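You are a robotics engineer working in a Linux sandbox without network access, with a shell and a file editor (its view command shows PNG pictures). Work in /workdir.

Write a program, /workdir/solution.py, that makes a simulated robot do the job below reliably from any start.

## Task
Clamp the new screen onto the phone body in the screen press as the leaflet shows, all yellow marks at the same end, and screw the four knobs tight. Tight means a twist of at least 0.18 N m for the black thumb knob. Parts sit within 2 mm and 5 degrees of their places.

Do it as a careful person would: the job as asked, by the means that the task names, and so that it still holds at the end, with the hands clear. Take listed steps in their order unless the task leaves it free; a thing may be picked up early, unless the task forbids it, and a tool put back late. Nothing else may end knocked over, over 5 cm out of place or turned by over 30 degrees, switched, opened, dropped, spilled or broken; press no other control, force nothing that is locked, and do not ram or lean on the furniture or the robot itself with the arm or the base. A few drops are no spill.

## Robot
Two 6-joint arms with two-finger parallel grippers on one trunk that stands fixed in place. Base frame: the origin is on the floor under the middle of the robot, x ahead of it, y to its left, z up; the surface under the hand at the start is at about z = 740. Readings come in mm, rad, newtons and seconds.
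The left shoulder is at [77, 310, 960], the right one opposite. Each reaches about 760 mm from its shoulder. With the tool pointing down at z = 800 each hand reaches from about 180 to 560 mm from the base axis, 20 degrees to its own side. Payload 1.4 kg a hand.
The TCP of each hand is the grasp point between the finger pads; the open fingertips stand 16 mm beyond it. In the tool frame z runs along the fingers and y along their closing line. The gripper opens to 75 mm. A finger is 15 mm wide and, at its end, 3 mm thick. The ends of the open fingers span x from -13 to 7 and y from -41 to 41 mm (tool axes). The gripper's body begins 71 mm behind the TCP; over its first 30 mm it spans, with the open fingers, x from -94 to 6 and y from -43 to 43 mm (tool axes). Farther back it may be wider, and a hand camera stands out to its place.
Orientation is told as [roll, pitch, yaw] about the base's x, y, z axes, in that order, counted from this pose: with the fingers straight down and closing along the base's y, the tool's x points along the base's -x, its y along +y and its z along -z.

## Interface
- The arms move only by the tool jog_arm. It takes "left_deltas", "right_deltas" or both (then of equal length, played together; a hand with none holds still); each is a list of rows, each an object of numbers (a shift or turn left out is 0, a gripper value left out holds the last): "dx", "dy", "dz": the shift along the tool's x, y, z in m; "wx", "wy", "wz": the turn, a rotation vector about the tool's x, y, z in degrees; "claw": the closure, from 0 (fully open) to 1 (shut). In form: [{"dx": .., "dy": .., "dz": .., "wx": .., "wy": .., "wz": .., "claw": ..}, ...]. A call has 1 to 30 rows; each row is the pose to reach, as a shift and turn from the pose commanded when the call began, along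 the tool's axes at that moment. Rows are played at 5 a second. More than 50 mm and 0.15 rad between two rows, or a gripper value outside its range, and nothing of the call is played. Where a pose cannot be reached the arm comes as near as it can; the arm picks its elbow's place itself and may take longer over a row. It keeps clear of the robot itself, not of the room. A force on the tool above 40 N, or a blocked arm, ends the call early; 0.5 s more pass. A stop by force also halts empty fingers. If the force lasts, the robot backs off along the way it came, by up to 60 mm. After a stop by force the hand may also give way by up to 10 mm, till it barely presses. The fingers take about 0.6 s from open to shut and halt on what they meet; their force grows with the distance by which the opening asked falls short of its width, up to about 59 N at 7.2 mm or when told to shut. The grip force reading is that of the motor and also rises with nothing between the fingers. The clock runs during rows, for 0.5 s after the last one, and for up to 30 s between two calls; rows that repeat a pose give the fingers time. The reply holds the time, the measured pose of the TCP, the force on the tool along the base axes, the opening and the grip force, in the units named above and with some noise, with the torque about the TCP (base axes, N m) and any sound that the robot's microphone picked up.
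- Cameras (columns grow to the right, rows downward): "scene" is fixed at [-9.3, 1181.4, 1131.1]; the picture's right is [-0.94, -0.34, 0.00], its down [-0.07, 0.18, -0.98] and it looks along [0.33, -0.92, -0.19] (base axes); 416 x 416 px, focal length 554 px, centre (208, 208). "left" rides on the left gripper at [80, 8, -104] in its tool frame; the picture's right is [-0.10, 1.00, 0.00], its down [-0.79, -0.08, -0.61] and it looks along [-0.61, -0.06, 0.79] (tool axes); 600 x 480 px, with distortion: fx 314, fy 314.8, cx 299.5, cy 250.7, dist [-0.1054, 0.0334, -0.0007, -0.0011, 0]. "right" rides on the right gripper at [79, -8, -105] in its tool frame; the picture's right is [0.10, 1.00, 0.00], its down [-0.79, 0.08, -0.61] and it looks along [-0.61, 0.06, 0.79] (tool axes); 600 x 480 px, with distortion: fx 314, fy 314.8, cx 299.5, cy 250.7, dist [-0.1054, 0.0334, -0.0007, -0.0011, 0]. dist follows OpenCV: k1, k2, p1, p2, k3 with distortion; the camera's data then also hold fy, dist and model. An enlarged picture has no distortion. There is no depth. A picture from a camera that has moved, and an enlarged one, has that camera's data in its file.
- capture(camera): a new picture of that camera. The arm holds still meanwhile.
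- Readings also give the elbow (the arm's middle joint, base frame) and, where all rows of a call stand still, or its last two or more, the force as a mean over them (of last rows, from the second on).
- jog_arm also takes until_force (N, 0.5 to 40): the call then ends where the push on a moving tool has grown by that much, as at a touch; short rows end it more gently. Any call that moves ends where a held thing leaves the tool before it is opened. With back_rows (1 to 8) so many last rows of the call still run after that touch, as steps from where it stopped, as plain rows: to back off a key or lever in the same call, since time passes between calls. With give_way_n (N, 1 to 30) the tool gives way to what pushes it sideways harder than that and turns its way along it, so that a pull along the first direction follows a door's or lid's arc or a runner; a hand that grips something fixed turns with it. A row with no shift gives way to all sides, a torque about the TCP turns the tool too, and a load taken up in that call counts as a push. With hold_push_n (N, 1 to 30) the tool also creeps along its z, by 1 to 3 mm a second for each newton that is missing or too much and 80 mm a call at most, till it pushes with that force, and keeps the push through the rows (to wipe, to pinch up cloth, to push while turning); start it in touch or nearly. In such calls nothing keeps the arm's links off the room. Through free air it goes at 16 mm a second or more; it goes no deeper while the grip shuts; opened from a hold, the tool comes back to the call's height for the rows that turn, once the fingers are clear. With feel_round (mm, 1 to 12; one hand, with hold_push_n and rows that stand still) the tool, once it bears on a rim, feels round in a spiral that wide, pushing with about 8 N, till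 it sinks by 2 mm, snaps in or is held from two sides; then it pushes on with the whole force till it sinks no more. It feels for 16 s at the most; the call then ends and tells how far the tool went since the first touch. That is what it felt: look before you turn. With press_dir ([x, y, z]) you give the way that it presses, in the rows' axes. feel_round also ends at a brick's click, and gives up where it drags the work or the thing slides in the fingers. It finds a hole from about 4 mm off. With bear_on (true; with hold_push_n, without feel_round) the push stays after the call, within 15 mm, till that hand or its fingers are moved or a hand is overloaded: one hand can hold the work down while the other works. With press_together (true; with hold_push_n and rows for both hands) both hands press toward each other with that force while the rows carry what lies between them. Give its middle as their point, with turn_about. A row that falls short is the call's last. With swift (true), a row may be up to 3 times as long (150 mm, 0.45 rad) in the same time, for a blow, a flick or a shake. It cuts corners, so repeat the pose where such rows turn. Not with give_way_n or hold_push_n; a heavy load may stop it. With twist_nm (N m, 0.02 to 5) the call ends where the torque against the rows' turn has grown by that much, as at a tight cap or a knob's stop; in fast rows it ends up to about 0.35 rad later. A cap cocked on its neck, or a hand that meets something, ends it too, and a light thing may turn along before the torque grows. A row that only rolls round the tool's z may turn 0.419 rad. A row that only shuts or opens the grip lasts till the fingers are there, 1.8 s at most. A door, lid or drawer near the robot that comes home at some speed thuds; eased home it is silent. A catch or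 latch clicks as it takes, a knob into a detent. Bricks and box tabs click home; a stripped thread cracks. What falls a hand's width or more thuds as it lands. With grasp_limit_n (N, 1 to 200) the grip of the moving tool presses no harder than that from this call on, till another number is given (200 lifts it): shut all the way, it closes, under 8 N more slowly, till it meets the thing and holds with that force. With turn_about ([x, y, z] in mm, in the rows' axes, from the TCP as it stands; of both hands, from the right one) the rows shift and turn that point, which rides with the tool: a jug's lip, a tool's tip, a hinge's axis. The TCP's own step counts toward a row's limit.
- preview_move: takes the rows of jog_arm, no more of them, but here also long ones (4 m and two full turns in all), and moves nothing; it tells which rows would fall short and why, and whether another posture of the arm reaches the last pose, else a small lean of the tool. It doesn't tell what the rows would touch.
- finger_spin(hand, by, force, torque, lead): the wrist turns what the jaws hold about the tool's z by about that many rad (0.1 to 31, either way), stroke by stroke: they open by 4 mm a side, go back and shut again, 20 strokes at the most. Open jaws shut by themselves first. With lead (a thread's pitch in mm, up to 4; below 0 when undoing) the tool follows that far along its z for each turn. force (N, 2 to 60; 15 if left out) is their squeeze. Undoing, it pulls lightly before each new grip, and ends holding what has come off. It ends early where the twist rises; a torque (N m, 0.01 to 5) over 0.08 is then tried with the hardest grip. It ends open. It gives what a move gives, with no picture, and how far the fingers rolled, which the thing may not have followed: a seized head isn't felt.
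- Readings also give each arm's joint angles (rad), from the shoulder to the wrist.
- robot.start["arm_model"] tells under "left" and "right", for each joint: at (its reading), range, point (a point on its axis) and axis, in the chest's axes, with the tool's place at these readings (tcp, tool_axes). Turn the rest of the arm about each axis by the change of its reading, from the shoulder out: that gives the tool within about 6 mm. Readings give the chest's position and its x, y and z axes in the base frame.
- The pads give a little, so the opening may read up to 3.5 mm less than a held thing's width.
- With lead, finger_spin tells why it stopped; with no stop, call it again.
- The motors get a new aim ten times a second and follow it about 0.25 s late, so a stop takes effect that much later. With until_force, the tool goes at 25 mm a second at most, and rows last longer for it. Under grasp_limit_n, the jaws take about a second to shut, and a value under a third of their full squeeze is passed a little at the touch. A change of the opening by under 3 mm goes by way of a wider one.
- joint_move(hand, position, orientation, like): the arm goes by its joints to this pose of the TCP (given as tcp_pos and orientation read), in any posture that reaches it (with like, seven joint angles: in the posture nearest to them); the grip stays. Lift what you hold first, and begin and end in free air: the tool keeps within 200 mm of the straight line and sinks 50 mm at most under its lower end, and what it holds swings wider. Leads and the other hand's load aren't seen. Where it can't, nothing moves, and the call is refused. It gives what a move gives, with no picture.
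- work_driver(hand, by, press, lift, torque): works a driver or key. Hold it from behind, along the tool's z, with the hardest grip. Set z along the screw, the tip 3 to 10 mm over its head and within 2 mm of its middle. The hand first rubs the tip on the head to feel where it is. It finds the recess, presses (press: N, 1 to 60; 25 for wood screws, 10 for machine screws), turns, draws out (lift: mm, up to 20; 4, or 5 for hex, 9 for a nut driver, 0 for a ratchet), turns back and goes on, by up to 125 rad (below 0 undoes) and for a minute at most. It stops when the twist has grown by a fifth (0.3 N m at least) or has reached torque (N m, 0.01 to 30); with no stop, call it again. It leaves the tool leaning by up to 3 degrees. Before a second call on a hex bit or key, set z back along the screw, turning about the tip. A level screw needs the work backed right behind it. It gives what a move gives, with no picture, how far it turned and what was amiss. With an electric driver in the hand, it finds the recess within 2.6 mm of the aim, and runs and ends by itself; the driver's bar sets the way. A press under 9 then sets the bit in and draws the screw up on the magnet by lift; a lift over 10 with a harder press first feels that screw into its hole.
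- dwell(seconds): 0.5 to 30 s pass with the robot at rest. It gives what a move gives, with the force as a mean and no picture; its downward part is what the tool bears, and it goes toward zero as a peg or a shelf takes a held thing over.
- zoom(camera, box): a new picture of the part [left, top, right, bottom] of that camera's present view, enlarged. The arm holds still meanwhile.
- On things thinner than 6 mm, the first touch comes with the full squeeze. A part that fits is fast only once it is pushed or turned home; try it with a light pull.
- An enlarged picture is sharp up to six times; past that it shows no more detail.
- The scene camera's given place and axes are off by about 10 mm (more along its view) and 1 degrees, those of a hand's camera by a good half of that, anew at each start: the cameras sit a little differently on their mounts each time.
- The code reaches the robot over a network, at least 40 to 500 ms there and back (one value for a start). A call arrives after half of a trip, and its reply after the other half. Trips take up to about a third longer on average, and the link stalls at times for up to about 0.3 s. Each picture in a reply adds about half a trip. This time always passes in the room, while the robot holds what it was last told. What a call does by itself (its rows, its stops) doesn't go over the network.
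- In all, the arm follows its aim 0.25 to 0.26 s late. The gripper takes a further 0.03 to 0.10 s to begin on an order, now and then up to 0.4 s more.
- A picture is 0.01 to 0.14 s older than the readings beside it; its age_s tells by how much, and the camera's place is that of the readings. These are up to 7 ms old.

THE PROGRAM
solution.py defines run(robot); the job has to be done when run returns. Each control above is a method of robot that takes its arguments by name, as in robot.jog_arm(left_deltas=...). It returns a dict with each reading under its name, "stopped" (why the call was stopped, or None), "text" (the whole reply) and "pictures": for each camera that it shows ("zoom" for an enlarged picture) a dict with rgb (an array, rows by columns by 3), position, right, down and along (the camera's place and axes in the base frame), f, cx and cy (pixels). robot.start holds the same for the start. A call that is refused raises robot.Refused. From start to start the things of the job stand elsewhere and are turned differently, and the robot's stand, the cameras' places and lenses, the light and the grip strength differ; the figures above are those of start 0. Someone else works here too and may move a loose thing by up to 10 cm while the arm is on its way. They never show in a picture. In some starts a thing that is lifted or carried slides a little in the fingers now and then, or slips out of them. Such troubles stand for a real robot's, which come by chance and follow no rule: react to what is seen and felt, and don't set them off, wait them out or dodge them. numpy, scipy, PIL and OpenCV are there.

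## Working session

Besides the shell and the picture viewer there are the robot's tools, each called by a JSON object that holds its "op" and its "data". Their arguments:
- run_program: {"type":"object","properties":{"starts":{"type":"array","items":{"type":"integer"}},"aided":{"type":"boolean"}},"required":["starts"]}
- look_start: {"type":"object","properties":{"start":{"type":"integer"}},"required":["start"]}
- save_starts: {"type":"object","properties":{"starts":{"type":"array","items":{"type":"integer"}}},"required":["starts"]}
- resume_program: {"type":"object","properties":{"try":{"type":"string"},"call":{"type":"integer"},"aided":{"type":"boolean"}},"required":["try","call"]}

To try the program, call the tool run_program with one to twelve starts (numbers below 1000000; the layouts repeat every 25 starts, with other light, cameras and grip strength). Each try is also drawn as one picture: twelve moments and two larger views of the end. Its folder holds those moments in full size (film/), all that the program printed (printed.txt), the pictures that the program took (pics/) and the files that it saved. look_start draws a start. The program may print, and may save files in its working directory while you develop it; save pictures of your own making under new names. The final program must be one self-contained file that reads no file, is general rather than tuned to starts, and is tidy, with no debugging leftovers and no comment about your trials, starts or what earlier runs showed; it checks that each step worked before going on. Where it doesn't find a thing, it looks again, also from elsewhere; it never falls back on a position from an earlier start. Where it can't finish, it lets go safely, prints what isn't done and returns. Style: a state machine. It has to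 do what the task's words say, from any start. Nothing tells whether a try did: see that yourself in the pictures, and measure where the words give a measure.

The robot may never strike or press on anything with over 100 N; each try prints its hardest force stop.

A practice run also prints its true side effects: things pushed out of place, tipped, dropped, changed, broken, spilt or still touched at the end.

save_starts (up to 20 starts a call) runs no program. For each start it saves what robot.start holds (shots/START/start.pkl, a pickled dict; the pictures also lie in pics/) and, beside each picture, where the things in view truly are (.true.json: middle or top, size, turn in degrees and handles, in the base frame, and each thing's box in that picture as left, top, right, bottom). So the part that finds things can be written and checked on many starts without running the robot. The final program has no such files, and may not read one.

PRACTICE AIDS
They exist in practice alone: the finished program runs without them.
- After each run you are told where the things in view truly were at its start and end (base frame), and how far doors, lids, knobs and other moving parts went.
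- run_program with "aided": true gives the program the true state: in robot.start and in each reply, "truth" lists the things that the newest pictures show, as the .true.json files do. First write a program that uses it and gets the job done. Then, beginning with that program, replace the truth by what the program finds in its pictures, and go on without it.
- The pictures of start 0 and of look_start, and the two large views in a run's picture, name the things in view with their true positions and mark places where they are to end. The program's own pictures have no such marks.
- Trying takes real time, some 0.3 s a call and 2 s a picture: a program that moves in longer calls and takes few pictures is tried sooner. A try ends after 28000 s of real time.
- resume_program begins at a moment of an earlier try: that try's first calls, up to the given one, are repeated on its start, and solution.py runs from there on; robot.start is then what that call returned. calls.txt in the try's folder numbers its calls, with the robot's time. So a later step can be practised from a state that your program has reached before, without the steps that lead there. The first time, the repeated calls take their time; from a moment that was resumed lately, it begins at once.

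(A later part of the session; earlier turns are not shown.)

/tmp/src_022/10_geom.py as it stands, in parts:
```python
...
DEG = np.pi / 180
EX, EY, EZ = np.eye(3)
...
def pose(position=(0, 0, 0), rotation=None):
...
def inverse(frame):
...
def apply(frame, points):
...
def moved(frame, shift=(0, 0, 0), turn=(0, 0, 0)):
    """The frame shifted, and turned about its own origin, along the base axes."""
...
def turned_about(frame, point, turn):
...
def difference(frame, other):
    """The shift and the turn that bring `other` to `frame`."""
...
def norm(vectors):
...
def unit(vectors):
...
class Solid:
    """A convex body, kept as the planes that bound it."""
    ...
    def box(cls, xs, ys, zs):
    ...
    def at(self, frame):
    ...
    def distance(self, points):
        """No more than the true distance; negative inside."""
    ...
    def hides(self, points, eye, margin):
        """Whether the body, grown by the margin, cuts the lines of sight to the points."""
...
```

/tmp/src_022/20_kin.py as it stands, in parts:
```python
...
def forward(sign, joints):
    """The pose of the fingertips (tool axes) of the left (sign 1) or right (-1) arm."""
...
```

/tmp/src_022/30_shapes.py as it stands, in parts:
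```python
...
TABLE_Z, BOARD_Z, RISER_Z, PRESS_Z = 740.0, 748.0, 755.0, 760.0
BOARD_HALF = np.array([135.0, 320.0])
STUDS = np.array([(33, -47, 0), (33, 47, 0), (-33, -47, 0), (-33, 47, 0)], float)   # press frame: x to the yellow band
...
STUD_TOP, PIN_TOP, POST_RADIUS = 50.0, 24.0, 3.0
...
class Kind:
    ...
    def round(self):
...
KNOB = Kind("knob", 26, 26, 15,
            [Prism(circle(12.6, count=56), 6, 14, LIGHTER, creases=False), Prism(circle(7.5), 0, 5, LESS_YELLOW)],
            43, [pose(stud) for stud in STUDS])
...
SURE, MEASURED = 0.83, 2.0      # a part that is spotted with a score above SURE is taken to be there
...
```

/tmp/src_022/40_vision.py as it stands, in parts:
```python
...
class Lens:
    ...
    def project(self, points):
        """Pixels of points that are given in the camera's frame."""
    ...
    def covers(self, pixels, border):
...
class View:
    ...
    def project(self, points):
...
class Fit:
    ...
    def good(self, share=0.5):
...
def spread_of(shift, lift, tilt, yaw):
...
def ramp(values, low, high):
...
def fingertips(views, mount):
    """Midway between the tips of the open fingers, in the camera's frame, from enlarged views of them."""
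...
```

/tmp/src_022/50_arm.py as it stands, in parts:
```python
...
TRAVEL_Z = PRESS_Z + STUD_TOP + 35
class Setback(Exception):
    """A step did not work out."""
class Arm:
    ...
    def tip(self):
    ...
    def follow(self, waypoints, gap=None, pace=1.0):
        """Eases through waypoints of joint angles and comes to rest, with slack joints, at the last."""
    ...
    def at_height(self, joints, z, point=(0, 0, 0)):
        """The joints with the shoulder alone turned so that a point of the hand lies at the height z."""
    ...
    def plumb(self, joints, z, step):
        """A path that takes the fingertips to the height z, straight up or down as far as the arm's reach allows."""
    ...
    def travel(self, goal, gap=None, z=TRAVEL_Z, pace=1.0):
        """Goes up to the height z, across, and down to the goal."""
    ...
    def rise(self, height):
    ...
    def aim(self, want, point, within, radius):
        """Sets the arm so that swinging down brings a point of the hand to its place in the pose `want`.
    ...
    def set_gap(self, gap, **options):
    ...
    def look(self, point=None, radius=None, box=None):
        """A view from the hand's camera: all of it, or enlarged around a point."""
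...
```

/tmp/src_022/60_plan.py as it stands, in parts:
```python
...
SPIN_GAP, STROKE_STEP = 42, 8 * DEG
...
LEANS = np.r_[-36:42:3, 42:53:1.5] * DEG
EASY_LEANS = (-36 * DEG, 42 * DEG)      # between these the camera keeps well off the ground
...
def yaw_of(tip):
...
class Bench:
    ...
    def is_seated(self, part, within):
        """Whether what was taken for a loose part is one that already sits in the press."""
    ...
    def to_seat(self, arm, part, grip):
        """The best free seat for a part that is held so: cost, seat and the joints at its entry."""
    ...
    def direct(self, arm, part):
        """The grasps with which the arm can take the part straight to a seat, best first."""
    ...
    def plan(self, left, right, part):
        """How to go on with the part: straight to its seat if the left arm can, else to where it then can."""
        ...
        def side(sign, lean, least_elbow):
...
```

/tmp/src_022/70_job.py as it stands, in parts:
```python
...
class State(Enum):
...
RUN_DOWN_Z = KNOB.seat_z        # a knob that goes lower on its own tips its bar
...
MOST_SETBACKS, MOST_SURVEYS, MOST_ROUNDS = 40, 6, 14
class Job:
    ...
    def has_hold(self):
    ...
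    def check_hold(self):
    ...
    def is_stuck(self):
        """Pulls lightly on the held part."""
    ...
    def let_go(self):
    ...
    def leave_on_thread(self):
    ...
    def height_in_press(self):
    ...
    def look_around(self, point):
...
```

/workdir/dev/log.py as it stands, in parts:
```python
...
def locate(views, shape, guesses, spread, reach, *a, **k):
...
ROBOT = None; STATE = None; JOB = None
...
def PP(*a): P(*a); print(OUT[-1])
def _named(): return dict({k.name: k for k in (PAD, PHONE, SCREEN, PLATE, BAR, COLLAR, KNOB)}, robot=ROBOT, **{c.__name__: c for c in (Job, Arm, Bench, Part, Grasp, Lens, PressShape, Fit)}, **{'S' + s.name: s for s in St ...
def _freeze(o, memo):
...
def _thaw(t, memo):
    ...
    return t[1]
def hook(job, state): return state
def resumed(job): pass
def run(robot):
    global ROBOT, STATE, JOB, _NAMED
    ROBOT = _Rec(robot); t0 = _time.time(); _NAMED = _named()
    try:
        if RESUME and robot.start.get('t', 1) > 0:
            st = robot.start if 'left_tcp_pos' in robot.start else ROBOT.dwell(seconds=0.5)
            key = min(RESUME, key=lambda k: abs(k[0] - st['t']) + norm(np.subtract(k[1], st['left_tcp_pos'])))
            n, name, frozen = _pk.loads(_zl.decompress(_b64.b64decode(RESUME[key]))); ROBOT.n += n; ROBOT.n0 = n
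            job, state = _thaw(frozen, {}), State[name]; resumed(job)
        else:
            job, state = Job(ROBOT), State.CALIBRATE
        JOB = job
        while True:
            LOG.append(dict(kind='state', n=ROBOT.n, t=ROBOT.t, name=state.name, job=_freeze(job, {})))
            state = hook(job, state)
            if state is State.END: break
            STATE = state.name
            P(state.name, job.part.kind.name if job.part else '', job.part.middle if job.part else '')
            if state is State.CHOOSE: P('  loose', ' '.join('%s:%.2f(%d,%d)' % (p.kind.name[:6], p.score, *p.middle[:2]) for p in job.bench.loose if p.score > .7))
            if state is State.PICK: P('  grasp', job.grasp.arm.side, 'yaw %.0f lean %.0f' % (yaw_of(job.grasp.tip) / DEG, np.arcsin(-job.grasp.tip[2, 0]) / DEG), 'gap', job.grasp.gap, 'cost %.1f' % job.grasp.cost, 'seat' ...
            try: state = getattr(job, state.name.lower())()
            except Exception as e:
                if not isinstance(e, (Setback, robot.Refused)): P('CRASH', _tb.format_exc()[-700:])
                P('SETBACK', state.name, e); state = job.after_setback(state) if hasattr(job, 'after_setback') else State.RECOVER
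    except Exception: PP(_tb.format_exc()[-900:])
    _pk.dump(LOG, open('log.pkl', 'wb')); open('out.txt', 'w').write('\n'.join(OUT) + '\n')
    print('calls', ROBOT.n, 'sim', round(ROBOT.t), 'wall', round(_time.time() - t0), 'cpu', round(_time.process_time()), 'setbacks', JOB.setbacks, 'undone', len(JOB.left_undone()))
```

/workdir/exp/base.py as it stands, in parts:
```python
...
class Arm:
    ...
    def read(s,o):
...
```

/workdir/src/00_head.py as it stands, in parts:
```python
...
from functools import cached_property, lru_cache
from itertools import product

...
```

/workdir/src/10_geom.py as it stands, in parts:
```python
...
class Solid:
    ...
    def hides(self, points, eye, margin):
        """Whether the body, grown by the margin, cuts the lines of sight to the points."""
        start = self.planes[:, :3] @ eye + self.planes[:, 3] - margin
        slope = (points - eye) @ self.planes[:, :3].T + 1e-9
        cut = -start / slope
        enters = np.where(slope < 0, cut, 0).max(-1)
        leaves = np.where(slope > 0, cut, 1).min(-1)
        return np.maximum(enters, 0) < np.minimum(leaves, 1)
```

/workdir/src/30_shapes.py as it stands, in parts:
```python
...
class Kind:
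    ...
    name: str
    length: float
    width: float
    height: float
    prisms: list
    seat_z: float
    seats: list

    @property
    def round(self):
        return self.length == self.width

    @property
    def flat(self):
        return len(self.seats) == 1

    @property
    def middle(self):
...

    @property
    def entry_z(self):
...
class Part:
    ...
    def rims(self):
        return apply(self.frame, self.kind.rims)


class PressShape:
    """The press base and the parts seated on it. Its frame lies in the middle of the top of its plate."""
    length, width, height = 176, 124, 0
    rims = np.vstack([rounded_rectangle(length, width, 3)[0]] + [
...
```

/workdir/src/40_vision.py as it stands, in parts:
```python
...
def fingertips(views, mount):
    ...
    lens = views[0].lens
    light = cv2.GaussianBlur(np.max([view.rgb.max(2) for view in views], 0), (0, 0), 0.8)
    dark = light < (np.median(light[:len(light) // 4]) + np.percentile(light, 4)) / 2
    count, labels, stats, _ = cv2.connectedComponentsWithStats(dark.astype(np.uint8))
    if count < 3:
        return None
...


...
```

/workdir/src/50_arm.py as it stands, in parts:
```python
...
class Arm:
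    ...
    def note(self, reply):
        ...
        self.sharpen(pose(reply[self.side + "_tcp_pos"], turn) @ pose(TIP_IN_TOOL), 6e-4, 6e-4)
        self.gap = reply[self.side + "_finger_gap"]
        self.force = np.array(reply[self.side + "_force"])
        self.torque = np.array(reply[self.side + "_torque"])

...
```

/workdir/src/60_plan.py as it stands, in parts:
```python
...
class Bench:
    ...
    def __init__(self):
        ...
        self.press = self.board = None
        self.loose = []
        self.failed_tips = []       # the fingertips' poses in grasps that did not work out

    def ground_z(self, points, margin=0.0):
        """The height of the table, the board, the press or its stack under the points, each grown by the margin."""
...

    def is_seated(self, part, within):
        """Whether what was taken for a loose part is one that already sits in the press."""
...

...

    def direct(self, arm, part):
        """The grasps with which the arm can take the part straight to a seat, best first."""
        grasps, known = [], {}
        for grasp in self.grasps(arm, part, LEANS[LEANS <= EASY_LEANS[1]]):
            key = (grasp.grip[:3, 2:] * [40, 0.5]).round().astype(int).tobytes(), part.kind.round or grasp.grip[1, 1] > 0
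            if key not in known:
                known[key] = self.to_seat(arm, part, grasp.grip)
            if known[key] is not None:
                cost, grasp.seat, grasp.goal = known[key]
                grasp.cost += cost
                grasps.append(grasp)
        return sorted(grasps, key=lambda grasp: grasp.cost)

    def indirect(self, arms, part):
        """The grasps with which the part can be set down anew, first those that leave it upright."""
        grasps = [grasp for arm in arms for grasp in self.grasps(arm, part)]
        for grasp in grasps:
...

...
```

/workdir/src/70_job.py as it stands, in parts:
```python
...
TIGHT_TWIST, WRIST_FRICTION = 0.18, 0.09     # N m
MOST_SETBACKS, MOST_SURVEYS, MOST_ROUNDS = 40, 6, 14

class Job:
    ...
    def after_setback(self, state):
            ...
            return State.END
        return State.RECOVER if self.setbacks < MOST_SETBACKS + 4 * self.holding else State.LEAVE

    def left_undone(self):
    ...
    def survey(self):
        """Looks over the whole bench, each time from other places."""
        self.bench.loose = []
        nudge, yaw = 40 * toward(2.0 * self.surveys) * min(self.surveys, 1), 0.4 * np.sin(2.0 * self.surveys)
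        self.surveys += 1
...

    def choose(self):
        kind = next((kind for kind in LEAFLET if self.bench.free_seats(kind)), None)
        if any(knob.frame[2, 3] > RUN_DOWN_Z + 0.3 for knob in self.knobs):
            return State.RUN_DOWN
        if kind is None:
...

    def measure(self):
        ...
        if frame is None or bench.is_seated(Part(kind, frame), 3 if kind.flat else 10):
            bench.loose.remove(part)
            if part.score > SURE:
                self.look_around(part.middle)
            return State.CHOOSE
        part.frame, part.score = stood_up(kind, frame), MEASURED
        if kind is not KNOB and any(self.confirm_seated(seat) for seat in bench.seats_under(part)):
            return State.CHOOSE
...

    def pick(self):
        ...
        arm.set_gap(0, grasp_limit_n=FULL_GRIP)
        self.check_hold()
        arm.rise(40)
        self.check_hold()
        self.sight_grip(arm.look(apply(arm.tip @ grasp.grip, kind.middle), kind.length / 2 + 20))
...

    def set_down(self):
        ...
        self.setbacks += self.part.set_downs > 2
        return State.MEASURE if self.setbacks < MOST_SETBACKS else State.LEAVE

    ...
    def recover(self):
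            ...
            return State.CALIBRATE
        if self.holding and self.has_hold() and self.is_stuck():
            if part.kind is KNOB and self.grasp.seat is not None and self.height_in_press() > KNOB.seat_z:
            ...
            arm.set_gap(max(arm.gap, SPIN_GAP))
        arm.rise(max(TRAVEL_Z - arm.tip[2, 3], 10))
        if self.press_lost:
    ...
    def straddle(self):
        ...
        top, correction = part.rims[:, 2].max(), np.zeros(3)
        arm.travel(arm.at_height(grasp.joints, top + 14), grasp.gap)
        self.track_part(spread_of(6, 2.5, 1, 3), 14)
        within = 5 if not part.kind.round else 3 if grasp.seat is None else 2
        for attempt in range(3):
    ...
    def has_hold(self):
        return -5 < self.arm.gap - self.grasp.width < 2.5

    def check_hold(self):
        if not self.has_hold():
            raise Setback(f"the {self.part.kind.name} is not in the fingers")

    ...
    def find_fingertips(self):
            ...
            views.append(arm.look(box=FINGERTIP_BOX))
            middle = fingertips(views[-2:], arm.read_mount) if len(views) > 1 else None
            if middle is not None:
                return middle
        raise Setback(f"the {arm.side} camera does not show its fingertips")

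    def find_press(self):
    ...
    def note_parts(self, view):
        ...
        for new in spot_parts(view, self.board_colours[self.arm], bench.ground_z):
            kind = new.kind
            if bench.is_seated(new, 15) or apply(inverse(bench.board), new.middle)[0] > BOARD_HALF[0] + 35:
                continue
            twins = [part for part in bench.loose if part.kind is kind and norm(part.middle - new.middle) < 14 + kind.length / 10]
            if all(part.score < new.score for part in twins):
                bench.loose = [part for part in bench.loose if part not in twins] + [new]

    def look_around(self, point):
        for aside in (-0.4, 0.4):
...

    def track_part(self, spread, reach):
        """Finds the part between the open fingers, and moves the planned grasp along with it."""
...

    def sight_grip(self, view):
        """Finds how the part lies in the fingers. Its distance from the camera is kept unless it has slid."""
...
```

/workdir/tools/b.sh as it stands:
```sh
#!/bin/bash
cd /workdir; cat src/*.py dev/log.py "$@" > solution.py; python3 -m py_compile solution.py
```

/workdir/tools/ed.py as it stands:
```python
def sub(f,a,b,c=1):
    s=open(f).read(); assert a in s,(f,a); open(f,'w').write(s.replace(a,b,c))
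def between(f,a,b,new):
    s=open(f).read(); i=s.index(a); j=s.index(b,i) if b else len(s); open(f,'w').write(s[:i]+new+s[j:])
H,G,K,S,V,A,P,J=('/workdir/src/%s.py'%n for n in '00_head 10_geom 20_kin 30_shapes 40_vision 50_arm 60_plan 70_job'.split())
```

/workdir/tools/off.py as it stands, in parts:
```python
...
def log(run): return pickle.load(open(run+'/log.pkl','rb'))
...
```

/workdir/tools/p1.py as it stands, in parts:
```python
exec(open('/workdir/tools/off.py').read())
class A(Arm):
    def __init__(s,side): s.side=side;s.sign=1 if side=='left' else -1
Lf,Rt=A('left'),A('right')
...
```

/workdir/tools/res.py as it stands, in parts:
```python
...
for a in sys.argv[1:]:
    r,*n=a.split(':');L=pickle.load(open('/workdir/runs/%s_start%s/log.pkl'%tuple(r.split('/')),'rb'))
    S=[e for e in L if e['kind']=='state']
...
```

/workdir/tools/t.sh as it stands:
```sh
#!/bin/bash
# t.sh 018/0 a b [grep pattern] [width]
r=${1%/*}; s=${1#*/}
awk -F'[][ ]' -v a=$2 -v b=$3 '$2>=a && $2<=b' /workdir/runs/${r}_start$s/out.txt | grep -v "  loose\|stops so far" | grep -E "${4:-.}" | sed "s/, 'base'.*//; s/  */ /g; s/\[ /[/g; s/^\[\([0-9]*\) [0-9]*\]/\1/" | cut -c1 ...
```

```bash
cd /workdir && cat > /tmp/e1.py <<'E'
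exec(open('tools/ed.py').read())
sub(H,"from itertools import product","from itertools import combinations, product")
# fingertips
sub(V,'''    light = cv2.GaussianBlur(np.max([view.rgb.max(2) for view in views], 0), (0, 0), 0.8)
    dark = light < (np.median(light[:len(light) // 4]) + np.percentile(light, 4)) / 2
    count, labels, stats, _ = cv2.connectedComponentsWithStats(dark.astype(np.uint8))
''','''    vivid = cv2.GaussianBlur(np.max([view.rgb.max(2) + 2 * np.ptp(view.rgb, axis=2) for view in views], 0), (0, 0), 0.8)
    dull = vivid < (np.median(vivid[:len(vivid) // 4]) + np.percentile(vivid, 4)) / 2
    count, labels, stats, _ = cv2.connectedComponentsWithStats(dull.astype(np.uint8))
''')
sub(J,'''            middle = fingertips(views[-2:], arm.read_mount) if len(views) > 1 else None
            if middle is not None:
                return middle
        raise Setback(f"the {arm.side} camera does not show its fingertips")
''','''        middles = [fingertips(pair, arm.read_mount) for pair in combinations(views, 2)]
        middles = [middle for middle in middles if middle is not None]
        if not middles:
            raise Setback(f"the {arm.side} camera does not show its fingertips")
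        return np.median(middles, 0)
''')
# clock
sub(A,'''        self.gap = reply[self.side + "_finger_gap"]
''','''        self.time, self.gap = reply["t"], reply[self.side + "_finger_gap"]
''')
sub(J,"MOST_SETBACKS, MOST_SURVEYS, MOST_ROUNDS = 40, 6, 14","EMPTY_GAP = 5\nMOST_SETBACKS, MOST_SURVEYS, MOST_ROUNDS, MOST_SECONDS = 40, 6, 14, 4400")
sub(J,'''        return State.RECOVER if self.setbacks < MOST_SETBACKS + 4 * self.holding else State.LEAVE
''','''        return State.LEAVE if self.effort > (1.1 if self.holding else 1) else State.RECOVER
''')
sub(J,'''    @property
    def knobs(self):''','''    @property
    def effort(self):
        """How much of the allowed setbacks or time is used up."""
        return max(self.setbacks / MOST_SETBACKS, *(arm.time / MOST_SECONDS for arm in self.arms))

    @property
    def knobs(self):''')
sub(J,'''        return State.MEASURE if self.setbacks < MOST_SETBACKS else State.LEAVE''','''        return State.LEAVE if self.effort > 1 else State.MEASURE''')
sub(J,'''        if any(knob.frame[2, 3] > RUN_DOWN_Z + 0.3 for knob in self.knobs):
''','''        if self.effort > 1:
            return State.LEAVE
        if any(knob.frame[2, 3] > RUN_DOWN_Z + 0.3 for knob in self.knobs):
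''')
# rejected places
sub(P,'''        self.loose = []
''','''        self.loose = []
        self.mistaken = []          # what was taken for a loose part and turned out not to be one
''')
sub(J,'''        self.bench.loose = []
''','''        self.bench.loose, self.bench.mistaken = [], []
''')
sub(J,'''            bench.loose.remove(part)
            if part.score > SURE:
                self.look_around(part.middle)
            return State.CHOOSE
''','''            bench.loose.remove(part)
            bench.mistaken.append(part)
            if part.score > SURE:
                self.look_around(part.middle)
            return State.CHOOSE
''')
between(J,"            kind = new.kind\n","    def look_around",'''            if bench.is_seated(new, 15) or apply(inverse(bench.board), new.middle)[0] > BOARD_HALF[0] + 35:
                continue
            twins = new.twins_among(bench.loose)
            if all(part.score < new.score for part in twins) and len(new.twins_among(bench.mistaken)) < 2:
                bench.loose = [part for part in bench.loose if part not in twins] + [new]

''')
sub(S,'''        return apply(self.frame, self.kind.rims)

''','''        return apply(self.frame, self.kind.rims)

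    def twins_among(self, parts):
        return [part for part in parts if part.kind is self.kind and norm(part.middle - self.middle) < 14 + self.kind.length / 10]

''')
# blockers
between(P,"    def ground_z(self","    def is_seated",'''    def slabs(self):
        """The board, the press and its stack: a frame, half the length and width, and the height of the top for each."""
        slabs = [(self.board, BOARD_HALF, BOARD_Z), (self.press, (self.shape.length / 2, self.shape.width / 2), PRESS_Z)]
        return slabs + [(self.press @ part.frame, (part.kind.length / 2, part.kind.width / 2),
                         PRESS_Z + part.kind.seat_z + part.kind.height) for part in self.shape.seated if not part.kind.round]

    def ground_z(self, points, margin=0.0):
        """The height of the table or the highest slab under the points, each slab grown by the margin."""
        return np.max([np.where(np.all(abs(apply(inverse(frame), points)[..., :2]) < np.add(half, margin), -1), top, TABLE_Z)
                       for frame, half, top in self.slabs()], 0)

    def blockers(self, part):
        """The solids that may hide a loose part from a camera, but for those that it lies on."""
        posts = [(self.press @ pose(stud), (9, 9), PRESS_Z + STUD_TOP) for stud in STUDS]
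        solids = [Solid.box((-x, x), (-y, y), (-60, top - frame[2, 3])).at(frame) for frame, (x, y), top in self.slabs() + posts]
        return [solid for solid in solids if solid.distance(part.middle - EZ * part.kind.height) > 0]

''')
sub(G,'''        return np.maximum(enters, 0) < np.minimum(leaves, 1)
''','''        return np.maximum(enters, 0) < np.minimum(leaves, 1)


def in_sight(points, eye, blockers):
    return ~np.any([solid.hides(points, eye, 0) for solid in blockers], 0)
''')
between(P,"    def direct(self","    def indirect",'''    def direct(self, arm, part):
        """The grasps with which the arm can take the part, under the eye of its camera, straight to a seat; best first."""
        grasps, known, blockers = [], {}, self.blockers(part)
        for grasp in self.grasps(arm, part, LEANS[LEANS <= EASY_LEANS[1]]):
            key = (grasp.grip[:3, 2:] * [40, 0.5]).round().astype(int).tobytes(), part.kind.round or grasp.grip[1, 1] > 0
            if key not in known:
                known[key] = self.to_seat(arm, part, grasp.grip)
            if known[key] is not None:
                hidden = 1 - in_sight(part.rims[::5], apply(grasp.tip, arm.mount[:3, 3]), blockers).mean()
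                cost, grasp.seat, grasp.goal = known[key]
                grasp.cost += cost + 2 * hidden
                if hidden < 0.4:
                    grasps.append(grasp)
        return sorted(grasps, key=lambda grasp: grasp.cost)

''')
sub(J,'''        arm.travel(arm.at_height(grasp.joints, top + 14), grasp.gap)
        self.track_part(spread_of(6, 2.5, 1, 3), 14)
''','''        hover = arm.at_height(grasp.joints, top + 14)
        lookout = self.lookout_above(hover)
        arm.travel(lookout, grasp.gap)
        self.track_part(spread_of(6, 2.5, 1, 3), 14)
        if lookout is not hover:
            arm.follow([hover], pace=0.5)
''')
between(J,"    def track_part(self","    def sight_grip",'''    def lookout_above(self, hover):
        """The lowest place above the hover from which the chosen part shows well, neither hidden nor edge-on."""
        arm, rims, blockers = self.arm, self.part.rims, self.bench.blockers(self.part)

        def merit(joints):
            camera = forward(arm.sign, joints) @ arm.mount
            eye, pictured = camera[:3, 3], arm.lens.covers(arm.lens.project(apply(inverse(camera), rims)), 20)
            steepness = unit(eye - self.grasp.tip[:3, 3])[2]
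            return np.mean(pictured & in_sight(rims, eye, blockers)) + 2 * min(steepness, 0.47) - eye[2] / 300

        return max(arm.plumb(hover, max(TRAVEL_Z, forward(arm.sign, hover)[2, 3]) + 10, 10), key=merit)

    def track_part(self, spread, reach):
        """Finds the part between the open fingers, and moves the planned grasp along with it.

        The farther from its expected place it is found, the better it has to fit."""
        part, kind, grasp = self.part, self.part.kind, self.grasp
        view = self.arm.look(part.middle, kind.length / 2 + 22)
        view.blockers += self.bench.blockers(part)
        fit = locate([view], kind, [part.frame], spread, reach)
        change = difference(fit.frame, part.frame)
        if not fit.good(0.5 + 0.4 * ramp(norm(change[:3]), 8, 16)):
            raise Setback(f"the {kind.name} is no longer where it was")
        grasp.tip = moved(turned_about(grasp.tip, part.frame[:3, 3], EZ * change[5]), change[:3])
        part.frame = fit.frame

''')
# a poor hold is set down, not dropped
sub(J,"return -5 < self.arm.gap - self.grasp.width < 2.5","return -4 < self.arm.gap - self.grasp.width < 2.5")
sub(J,'''        self.check_hold()
        arm.aim(grasp.tip, np.zeros(3), 5, 25)
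''','''        if arm.gap < EMPTY_GAP:
            raise Setback(f"the {self.part.kind.name} has slipped out of the fingers")
        arm.aim(grasp.tip, np.zeros(3), 5, 25)
''')
between(J,"        if self.holding and self.has_hold() and self.is_stuck():","        arm.rise(max(TRAVEL_Z",'''        near_ground = arm.tip[2, 3] < bench.ground_z(arm.tip[:3, 3]) + 15
        if not self.holding:
            arm.set_gap(max(arm.gap, SPIN_GAP))
        elif arm.gap < EMPTY_GAP or near_ground and not self.has_hold():
            self.let_go()
            part.frame[2, 3] = bench.ground_z(part.middle)
        elif self.is_stuck():
            if part.kind is KNOB and self.grasp.seat is not None and self.height_in_press() > KNOB.seat_z:
                return self.leave_on_thread()
            self.let_go()
''')
sub(J,'''raise Setback(f"the {self.part.kind.name} is not in the fingers")''','''raise Setback(f"the {self.part.kind.name} is not held well")''')
sub('tools/p1.py',"s.sign=1 if side=='left' else -1","s.sign=1 if side=='left' else -1;s.mount=pose((75,8*s.sign,-120))")
sub('dev/log.py',"            if state is State.END: break\n","            if state is State.END or ROBOT.t > MOST_SECONDS * 1.12: break\n")
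E
python3 /tmp/e1.py && python3 tools/lint.py | grep -v "unused local"; grep -h "not in the fingers" -B3 runs/02[12]_start*/out.txt | grep -o "gap [0-9.]*$" | sort | uniq -c | sort -k3 -n | head -30; python3 tools/p1.py 13 22 2 18 4 6 8 16 19 23
```

```text
unused globals []
unused methods []
unknown attrs ['CELL', 'CORNER', 'SIZE']
long lines 2 lines 1948
     50 gap 0.0
      1 gap 4.9
      1 gap 7.1
      1 gap 10.6
      1 gap 10.8
      1 gap 20.0
      1 gap 29.5
      1 gap 29.6
      1 gap 30.1
      2 gap 30.2
      3 gap 30.4
      2 gap 30.5
      1 gap 41.4
     13 gap 41.6
      5 gap 41.7
      1 gap 41.9
     22 gap 42.0
      8 gap 42.4
      3 gap 56.0
      2 gap 56.4
      2 gap 74.9
13 14s red l(y0 l24 c0.1) | pho l(y0 l21 c0.1) | scr l(y0 l33 c3.0) | pre r(y0 l27 c0.2)>279,-21 l(y-100 l18 c0.2) | cla l(y-5 l39 c0.4) | cla l(y50 l12 c1.0) | col l(y-30 l21 c-0.5) | col l(y14 l50 c9.4)>457,-80 l(y-45 l24 c-0.4) | col l(y-60 l27 c0.7) | col r(y0 l45 c4.6)>339,-20 l(y-45 l18 c0.6) | kno l(y0 l24 c-0.3) s120/l36/j1.07/1.05 | kno l(y-45 l33 c-0.3) s72/l36/j1.10/1.05 | kno l(y-60 l18 c0.6) s136/l18/j1.25/1.37 | kno l(y-45 l39 c1.0) s136/l30/j1.08/1.64
22 9s red l(y0 l21 c0.1) | pho l(y0 l24 c0.1) | scr l(y0 l39 c0.6) | pre l(y0 l42 c4.8) | cla l(y-10 l33 c0.7) | cla NONE[396.  303.  745.1]-60.99999999999999 | col l(y-60 l21 c-0.5) | col l(y-45 l24 c-0.4) | col l(y0 l33 c1.1) | col l(y-75 l18 c0.6) | kno l(y0 l30 c-0.2) s104/l36/j1.07/1.13 | kno l(y-45 l21 c1.7) s120/l30/j1.07/1.04 | kno l(y-45 l21 c0.6) s136/l18/j1.12/1.34 | kno l(y-60 l39 c2.2) s136/l18/j1.36/1.92
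2 17s red l(y0 l24 c0.1) | pho l(y0 l21 c0.1) | scr l(y0 l33 c3.0) | pre r(y0 l27 c0.2)>294,178 l(y60 l18 c0.7) | cla l(y-127 l39 c1.0) | cla l(y-76 l18 c1.0) | col l(y-60 l36 c-0.2) | col l(y-30 l21 c-0.5) | col r(y45 l50 c11.2)>338,-1 l(y-45 l18 c0.6) | col r(y-60 l18 c0.4)>339,0 l(y-45 l18 c0.6) | kno l(y-45 l24 c-0.4) s120/l36/j1.07/1.05 | kno l(y-45 l33 c-0.3) s72/l36/j1.10/1.05 | kno l(y0 l30 c1.0) s136/l30/j1.08/1.42 | kno l(y-60 l21 c0.7) s136/l18/j1.25/1.45
18 15s red l(y0 l24 c0.1) | pho l(y0 l21 c0.1) | scr l(y0 l33 c3.0) | pre r(y0 l27 c0.2)>294,78 l(y-120 l18 c0.6) | cla l(y23 l36 c1.4) | cla l(y-26 l18 c0.8) | col l(y-60 l21 c-0.5) | col r(y-75 l18 c0.6)>340,39 l(y-45 l30 c-0.3) | col r(y29 l48 c8.0)>352,40 l(y-45 l18 c0.6) | col l(y-45 l33 c0.8) | kno l(y-45 l24 c-0.4) s120/l36/j1.07/1.05 | kno l(y-60 l33 c-0.3) s72/l36/j1.10/1.05 | kno l(y-15 l27 c0.8) s136/l30/j1.08/1.34 | kno r(y0 l18 c0.0)>339,0 l(y-45 l18 c0.6) s136/l18/j1.25/1.37
4 12s red l(y0 l24 c0.1) | pho l(y0 l21 c0.1) | scr l(y0 l33 c3.0) | pre r(y0 l27 c0.2)>280,-21 l(y-60 l18 c0.6) | cla l(y-59 l39 c0.5) | cla l(y46 l12 c1.1) | col l(y-60 l33 c-0.3) | col r(y0 l18 c0.0)>339,0 l(y-45 l21 c-0.5) | col l(y-60 l18 c0.6) | col r(y-75 l18 c0.6)>339,0 l(y-45 l18 c0.6) | kno l(y0 l24 c-0.3) s120/l36/j1.07/1.05 | kno l(y-45 l33 c-0.3) s72/l36/j1.10/1.05 | kno l(y-30 l24 c0.7) s136/l30/j1.08/1.26 | kno l(y-45 l39 c0.9) s136/l18/j1.25/1.85
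6 14s red l(y0 l24 c0.1) | pho l(y0 l21 c0.1) | scr l(y0 l33 c3.0) | pre r(y0 l27 c0.2)>294,-21 l(y-119 l18 c0.4) | cla l(y22 l15 c0.7) | cla l(y-63 l39 c1.0) | col l(y-60 l39 c1.8) | col r(y-90 l15 c1.0)>340,0 l(y-45 l21 c-0.5) | col l(y-30 l18 c0.6) | col l(y0 l30 c1.1) | kno l(y-45 l24 c-0.4) s120/l36/j1.07/1.05 | kno l(y-45 l33 c-0.3) s72/l36/j1.10/1.05 | kno l(y-45 l30 c0.8) s136/l30/j1.08/1.42 | kno r(y0 l18 c0.0)>339,0 l(y-45 l18 c0.6) s136/l18/j1.25/1.37
8 10s red l(y0 l21 c0.1) | pho l(y0 l24 c0.1) | scr l(y0 l39 c0.6) | pre l(y0 l42 c4.8) | cla l(y90 l18 c1.2) | cla l(y51 l33 c0.8) | col l(y-60 l18 c-0.4) | col l(y-15 l27 c-0.4) | col l(y-60 l18 c0.6) | col l(y-45 l18 c0.6) | kno l(y-60 l18 c-0.4) s120/l30/j1.07/0.93 | kno l(y-60 l27 c-0.4) s104/l36/j1.07/1.02 | kno l(y-60 l18 c0.6) s136/l18/j1.12/1.25 | kno l(y-45 l39 c1.6) s136/l18/j1.36/1.92
16 14s red l(y0 l24 c0.1) | pho l(y0 l21 c0.1) | scr l(y0 l33 c3.0) | pre r(y0 l27 c0.2)>323,-80 l(y-140 l18 c0.7) | cla l(y-90 l18 c1.3) | cla l(y50 l39 c1.5) | col l(y0 l21 c-0.5) | col r(y14 l21 c0.1)>339,-60 l(y-45 l30 c-0.3) | col l(y-45 l39 c1.8) | col r(y0 l18 c0.0)>340,-60 l(y-45 l18 c0.6) | kno l(y-15 l24 c-0.4) s120/l36/j1.07/1.05 | kno l(y-60 l33 c-0.3) s72/l36/j1.10/1.05 | kno l(y-60 l18 c0.6) s136/l18/j1.25/1.37 | kno l(y-60 l30 c0.8) s136/l30/j1.08/1.42
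19 15s red l(y0 l24 c0.1) | pho l(y0 l21 c0.1) | scr l(y0 l33 c3.0) | pre r(y0 l27 c0.2)>294,-21 l(y-119 l18 c0.4) | cla l(y-78 l12 c1.1) | cla l(y9 l39 c0.4) | col l(y-60 l36 c-0.2) | col r(y0 l18 c0.0)>339,0 l(y-45 l21 c-0.5) | col l(y0 l42 c2.5) | col l(y-75 l18 c0.6) | kno l(y0 l27 c-0.3) s120/l36/j1.07/1.15 | kno l(y-45 l33 c-0.3) s72/l36/j1.10/1.05 | kno l(y-45 l36 c0.9) s136/l30/j1.08/1.57 | kno l(y-60 l18 c0.6) s136/l18/j1.25/1.37
23 12s red l(y0 l24 c0.1) | pho l(y0 l21 c0.1) | scr l(y0 l33 c3.0) | pre r(y0 l27 c0.2)>294,78 l(y-120 l18 c0.6) | cla l(y-90 l18 c1.3) | cla l(y-6 l36 c1.3) | col l(y-15 l24 c-0.4) | col l(y-45 l30 c-0.3) | col l(y-60 l39 c2.0) | col l(y0 l18 c0.8) | kno l(y-30 l24 c-0.4) s120/l36/j1.07/1.05 | kno l(y-60 l33 c-0.3) s72/l36/j1.10/1.05 | kno l(y-60 l21 c0.6) s136/l30/j1.08/1.16 | kno l(y-75 l42 c3.3) s136/l18/j1.25/1.90
```

```bash
cd /workdir && cat > tools/picks.py <<'E'
# re-plans each logged PICK with the present code; shows lookout heights and refits with blockers
exec(open('/workdir/tools/off.py').read())
src=open('/workdir/dev/log.py').read()
ROBOT=None
exec(src[src.index('def _named'):src.index('def hook')]); _NAMED=_named()
for r in sys.argv[1:]:
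    run='runs/%s_start%s'%tuple(r.split('/'));L=log(run);out=[];cnt=0
    for i,e in enumerate(L):
        if e['kind']=='state' and e['name']=='PICK':
            cnt+=1
            if cnt>26: break
            job=_thaw(e['job'],{});g0=job.grasp;job.arm=g0.arm;part=job.part
            hover=g0.arm.at_height(g0.joints,part.rims[:,2].max()+14)
            up=forward(g0.arm.sign,job.lookout_above(hover))[2,3]-forward(g0.arm.sign,hover)[2,3]
            g=job.bench.plan(job.left,job.right,part)
            d=lambda g:'None' if g is None else '%s y%d l%d %s'%(g.arm.side[0],round(yaw_of(g.tip)/DEG),round(np.arcsin(-g.tip[2,0])/DEG),'D' if g.seat is not None else 'I')
            o=''
            if d(g)!=d(g0): o+=' plan->'+d(g)
            if up>1: o+=' up%d'%up
            for f in L[i+1:]:
                if f['kind']=='state': break
                if f['kind']=='fit' and f['tag']=='track_part':
                    v=view(run,f['views'][0]);part.frame=f['guesses'][0];v.blockers+=job.bench.blockers(part)
                    ft=locate([v],part.kind,f['guesses'],f['spread'],f['reach']);j=norm(difference(ft.frame,part.frame)[:3])
                    ok=ft.good(0.5+0.4*ramp(j,8,16));ch=norm(difference(ft.frame,f['frame'])[:3])
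                    if not ok or ch>1: o+=' [%d %.2f->%.2f n%d ch%.1f j%d %s]'%(f['n'],f['share'],ft.share,ft.count,ch,j,'ok' if ok else 'BAD')
            if o: out.append('%d %s %s%s'%(e['n'],part.kind.name[:3],d(g0),o))
    print(r,' | '.join(out),flush=True)
E
(python3 tools/picks.py 022/13 022/22 022/18 022/20 022/7 022/9 > /tmp/a.txt &  python3 tools/picks.py 021/2 022/17 022/1 022/12 022/21 022/24 022/15 > /tmp/b.txt; wait); cat /tmp/a.txt /tmp/b.txt
```

```text
022/13 335 col l y4 l42 I up9 | 383 col l y0 l42 D plan->l y0 l42 I up46 [385 0.43->0.00 n0 ch18.3 j0 BAD] | 395 col l y0 l42 D plan->l y0 l42 I up46 [397 0.30->0.00 n0 ch13.0 j0 BAD] | 407 col l y0 l42 D plan->l y0 l42 I up46 [409 0.45->0.00 n0 ch10.2 j0 BAD] | 419 col l y15 l52 I up37 [421 0.75->0.83 n48 ch14.4 j15 BAD] | 519 col l y1 l30 I up19 [521 0.57->0.46 n18 ch22.5 j12 BAD] | 609 col l y2 l30 I up26 [611 0.60->0.36 n4 ch10.8 j2 BAD] | 715 col l y1 l30 I up19 [717 0.88->0.00 n0 ch11.2 j0 BAD] | 751 col l y1 l30 I up27 [753 0.60->0.00 n0 ch18.7 j0 BAD] | 806 col l y2 l27 I up9 [808 0.80->1.00 n9 ch19.4 j11 BAD] | 847 col l y1 l33 I up36 [849 0.55->0.00 n0 ch16.6 j0 BAD] | 881 col l y1 l30 I up19 [883 0.56->0.00 n0 ch15.6 j0 BAD] | 917 col l y1 l30 I up19 [919 0.63->0.59 n20 ch11.1 j13 BAD] | 954 col l y1 l27 I up9 [956 0.71->0.67 n56 ch30.4 j20 BAD] | 972 col l y2 l27 I up9 [974 0.81->0.00 n0 ch8.6 j0 BAD] | 989 col l y2 l27 I [991 0.51->0.55 n35 ch2.6 j15 BAD]
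022/22 133 scr l y0 l39 D up8 | 298 col l y-75 l21 D [300 0.12->0.12 n10 ch0.0 j15 BAD] | 558 kno l y-60 l42 D up9 [561 0.65->0.65 n57 ch0.0 j16 BAD] | 586 kno l y-75 l42 D up9 [589 0.57->0.57 n50 ch0.0 j22 BAD] | 621 kno l y-75 l42 D up18 [624 0.66->0.66 n57 ch0.0 j28 BAD] | 660 kno l y-75 l42 D up18 [663 0.45->0.45 n39 ch0.0 j15 BAD] | 674 kno l y-45 l42 D up9 [677 0.59->0.59 n52 ch0.0 j20 BAD]
022/18 393 col r y15 l48 I up37 | 796 col l y0 l45 I up9 [798 0.45->0.41 n33 ch4.0 j3 BAD] | 829 col l y0 l45 I up9 [831 0.48->0.46 n39 ch34.0 j27 BAD] | 841 col l y0 l45 I up9 [843 0.48->0.48 n40 ch0.0 j26 BAD]
022/20 211 scr l y-1 l42 I up9
022/7 153 scr r y-1 l39 I up9
022/9 326 col r y0 l18 I [328 0.01->0.01 n1 ch0.0 j15 BAD] | 478 col r y85 l46 I up9Traceback (most recent call last):
  File "/workdir/tools/picks.py", line 12, in <module>
    job=_thaw(e['job'],{});g0=job.grasp;job.arm=g0.arm;part=job.part
  File "<string>", line 17, in _thaw
  File "<string>", line 17, in _thaw
  File "<string>", line 20, in _thaw
  File "<string>", line 20, in <genexpr>
  File "<string>", line 17, in _thaw
AttributeError: property 'tight' of 'Part' object has no setter
```

```bash
cd /workdir && python3 tools/fits.py 3 022/22:561,589,624,663,677,569; tools/t.sh 022/22 552 590 'fit|SETBACK|grasp' 170 | head -24; python3 tools/picks.py 022/17 022/1 022/12 022/21 022/24 022/15
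```

```text
552 fit sight_press press 0.91 180 at [544.4 152.5 760.1] tilt 0 d [1.4 -1.7 -0.6 -0.1 -0.1 -0.2]
553 fit sight_seated knob 0.90 62 at [577. 199.9 802.6] tilt 0 d [-0. 0.1 -0.5 -0.2 -0.1 0.1]
558 fit <genexpr> knob 0.87 117 at [431.7 -236.7 737.5] tilt 0 d [-3.1 8. -2.5 0. 0.1 -11.8]
558 fit <genexpr> knob 0.87 125 at [431.4 -236.9 737.7] tilt 1 d [-1.5 8.1 -2.6 0.5 -14.3 0.6]
558 grasp left yaw -60 lean 42 gap 52.0 cost 2.0 seat [33. -47.]
561 fit track_part knob 0.65 57 at [441.9 -246.8 745.9] tilt 1 d [10.2 -10.1 8.4 -0.8 -0.5 -0.1]
565 fit track_part knob 0.75 66 at [440.7 -245.6 745.9] tilt 3 d [-1.2 1.2 -0.1 -1.5 -0.7 -0.2]
569 fit track_part knob 0.95 84 at [436.6 -238.7 748.8] tilt 5 d [-4.2 6.8 3. -2.5 -0.7 0.4]
574 fit track_part knob 0.98 86 at [436.6 -238.8 748.7] tilt 5 d [0.1 -0.1 -0.1 -0.1 0.2 0.3]
575 SETBACK PICK the fingers do not get down beside the knob
586 fit <genexpr> knob 0.90 120 at [432.3 -236.8 737.6] tilt 0 d [-4.1 1.4 -11.1 -0.1 0.1 0.7]
586 fit <genexpr> knob 0.90 120 at [431.9 -236.9 737.8] tilt 1 d [-2.8 2.2 -11.2 6.8 -12.1 -0.2]
586 grasp left yaw -75 lean 42 gap 52.0 cost 2.5 seat [33. -47.]
589 fit track_part knob 0.57 50 at [440.9 -256.9 742. ] tilt 1 d [8.7 -20.1 4.4 -1. 0.9 0.1]
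022/17 
022/1 242 cla l y37 l-21 D up27 | 528 kno l y-45 l33 D [530 0.27->0.27 n23 ch0.0 j24 BAD]
022/12 
022/21 334 col l y-45 l27 D [337 0.20->0.20 n17 ch0.0 j14 BAD]
022/24 
022/15 253 cla l y-90 l39 D plan->l y90 l-15 D
```

View /tmp/m.png

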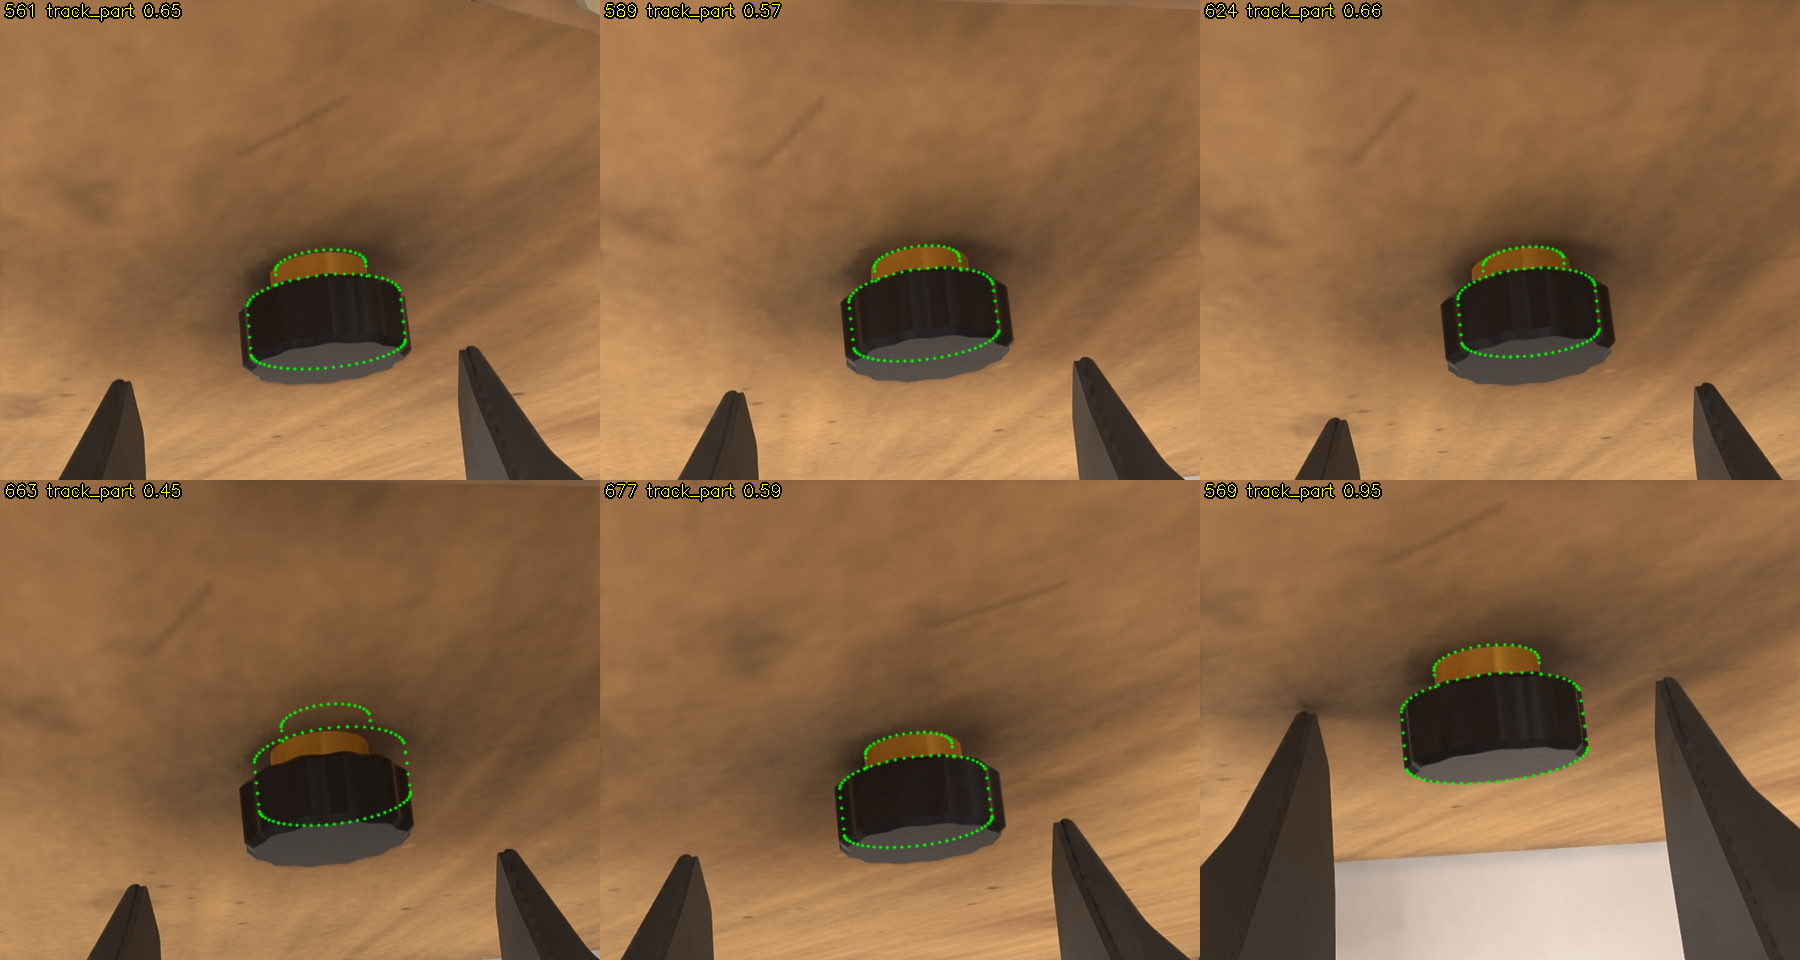

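```bash
cd /workdir && cat > /tmp/e2.py <<'E'
exec(open('tools/ed.py').read())
sub(J,'''        fit = locate([view], kind, [part.frame], spread, reach)
        change = difference(fit.frame, part.frame)
''','''        guesses = [moved(part.frame, EZ * z) for z in range(-12, 13, 4) if abs(z) < reach]
        fit = locate([view], kind, guesses if kind.round else [part.frame], spread, reach)
        change = difference(fit.frame, part.frame)
''')
E
python3 /tmp/e2.py; cat > /tmp/tr2.py <<'E'
exec(open('/workdir/tools/off.py').read())
from collections import defaultdict
D=defaultdict(list)
for r in sys.argv[1:]:
    run='runs/%s_start%s'%tuple(r.split('/'))
    for e in log(run):
        if e['kind']=='fit' and e['tag']=='track_part' and e['n']<{'022/13':380,'022/18':700,'022/22':700}.get(r,2000):
            g=e['guesses'][0];v=view(run,e['views'][0])
            f=locate([v],KINDS[e['shape']],[moved(g,EZ*z) for z in range(-12,13,4) if abs(z)<e['reach']],e['spread'],e['reach'])
            D[e['shape'],e['reach']].append((f.share-e['share'],norm(difference(f.frame,e['frame'])[:3]),'%s:%d %.2f>%.2f j%d>%d'%(r[4:],e['n'],e['share'],f.share,norm(difference(e['frame'],g)[:3]),norm(difference(f.frame,g)[:3]))))
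for k,v in sorted(D.items()):
    print(k,len(v),'dshare %.3f'%np.mean([x[0] for x in v]),'ch',np.percentile([x[1] for x in v],[50,90]),[x[2]+' ch%.1f'%x[1] for x in v if x[1]>1.5][:8])
E
python3 /tmp/tr2.py 022/22 022/20 022/7 022/9 022/17 022/1 022/12 022/21 022/24 022/15 022/13 022/18
```

```text
('clamp bar', 6) 28 dshare -0.004 ch [0.07 0.33] ['18:241 1.00>0.75 j8>2 ch10.1']
('clamp bar', 14) 26 dshare 0.022 ch [0.03 0.38] ['20:350 0.67>0.99 j3>2 ch1.7', '18:238 0.81>1.00 j9>7 ch8.1']
('collar', 6) 54 dshare 0.002 ch [0.1  0.13] []
('collar', 14) 70 dshare 0.000 ch [0.06 0.14] ['22:300 0.12>0.04 j15>10 ch19.6', '9:328 0.01>0.10 j15>19 ch12.2', '21:337 0.20>0.20 j14>24 ch25.9', '18:637 0.60>0.60 j6>12 ch15.5']
('knob', 6) 51 dshare 0.007 ch [0.2  0.37] ['22:593 0.74>0.71 j4>4 ch2.2', '22:639 0.74>0.77 j3>3 ch5.5']
('knob', 14) 51 dshare 0.058 ch [ 0.29 10.43] ['22:561 0.65>0.99 j16>13 ch10.4', '22:589 0.57>0.99 j22>13 ch19.9', '22:624 0.66>0.99 j28>13 ch29.2', '22:663 0.45>0.99 j15>13 ch15.8', '22:677 0.59>1.00 j20>13 ch16.3', '1:530 0.27>0.35 j24>35 ch33.5', '12:716 0.69>0.66 j6>8 ch2.5', '12:733 0.92>0.89 j3>1 ch3.0']
('phone body', 6) 16 dshare 0.016 ch [0.   4.59] ['7:108 0.75>0.71 j10>3 ch7.1', '7:112 0.72>0.72 j1>8 ch7.2', '18:110 0.68>0.92 j2>1 ch2.0']
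('phone body', 14) 14 dshare -0.012 ch [0.   0.02] ['7:129 0.89>0.71 j1>31 ch33.6']
('press plate', 6) 12 dshare 0.028 ch [0.   0.78] []
('press plate', 14) 24 dshare 0.010 ch [0.01 2.72] ['1:162 0.67>0.81 j4>5 ch3.4', '21:182 0.77>0.82 j4>5 ch2.7', '18:164 0.70>0.82 j4>5 ch2.6', '18:182 0.86>0.63 j8>11 ch4.0']
('red pad', 6) 13 dshare 0.010 ch [0. 0.] ['17:83 0.68>0.82 j3>0 ch2.8']
('red pad', 14) 12 dshare 0.001 ch [0.   0.02] []
('screen', 6) 20 dshare 0.009 ch [0.07 0.42] ['17:175 0.88>0.96 j0>1 ch2.0', '1:139 0.85>0.85 j1>3 ch2.8']
('screen', 14) 21 dshare 0.025 ch [0.   1.61] ['20:192 0.62>0.77 j5>5 ch4.8', '7:172 0.61>0.83 j8>5 ch3.8', '17:172 0.89>0.96 j3>4 ch1.6']
```

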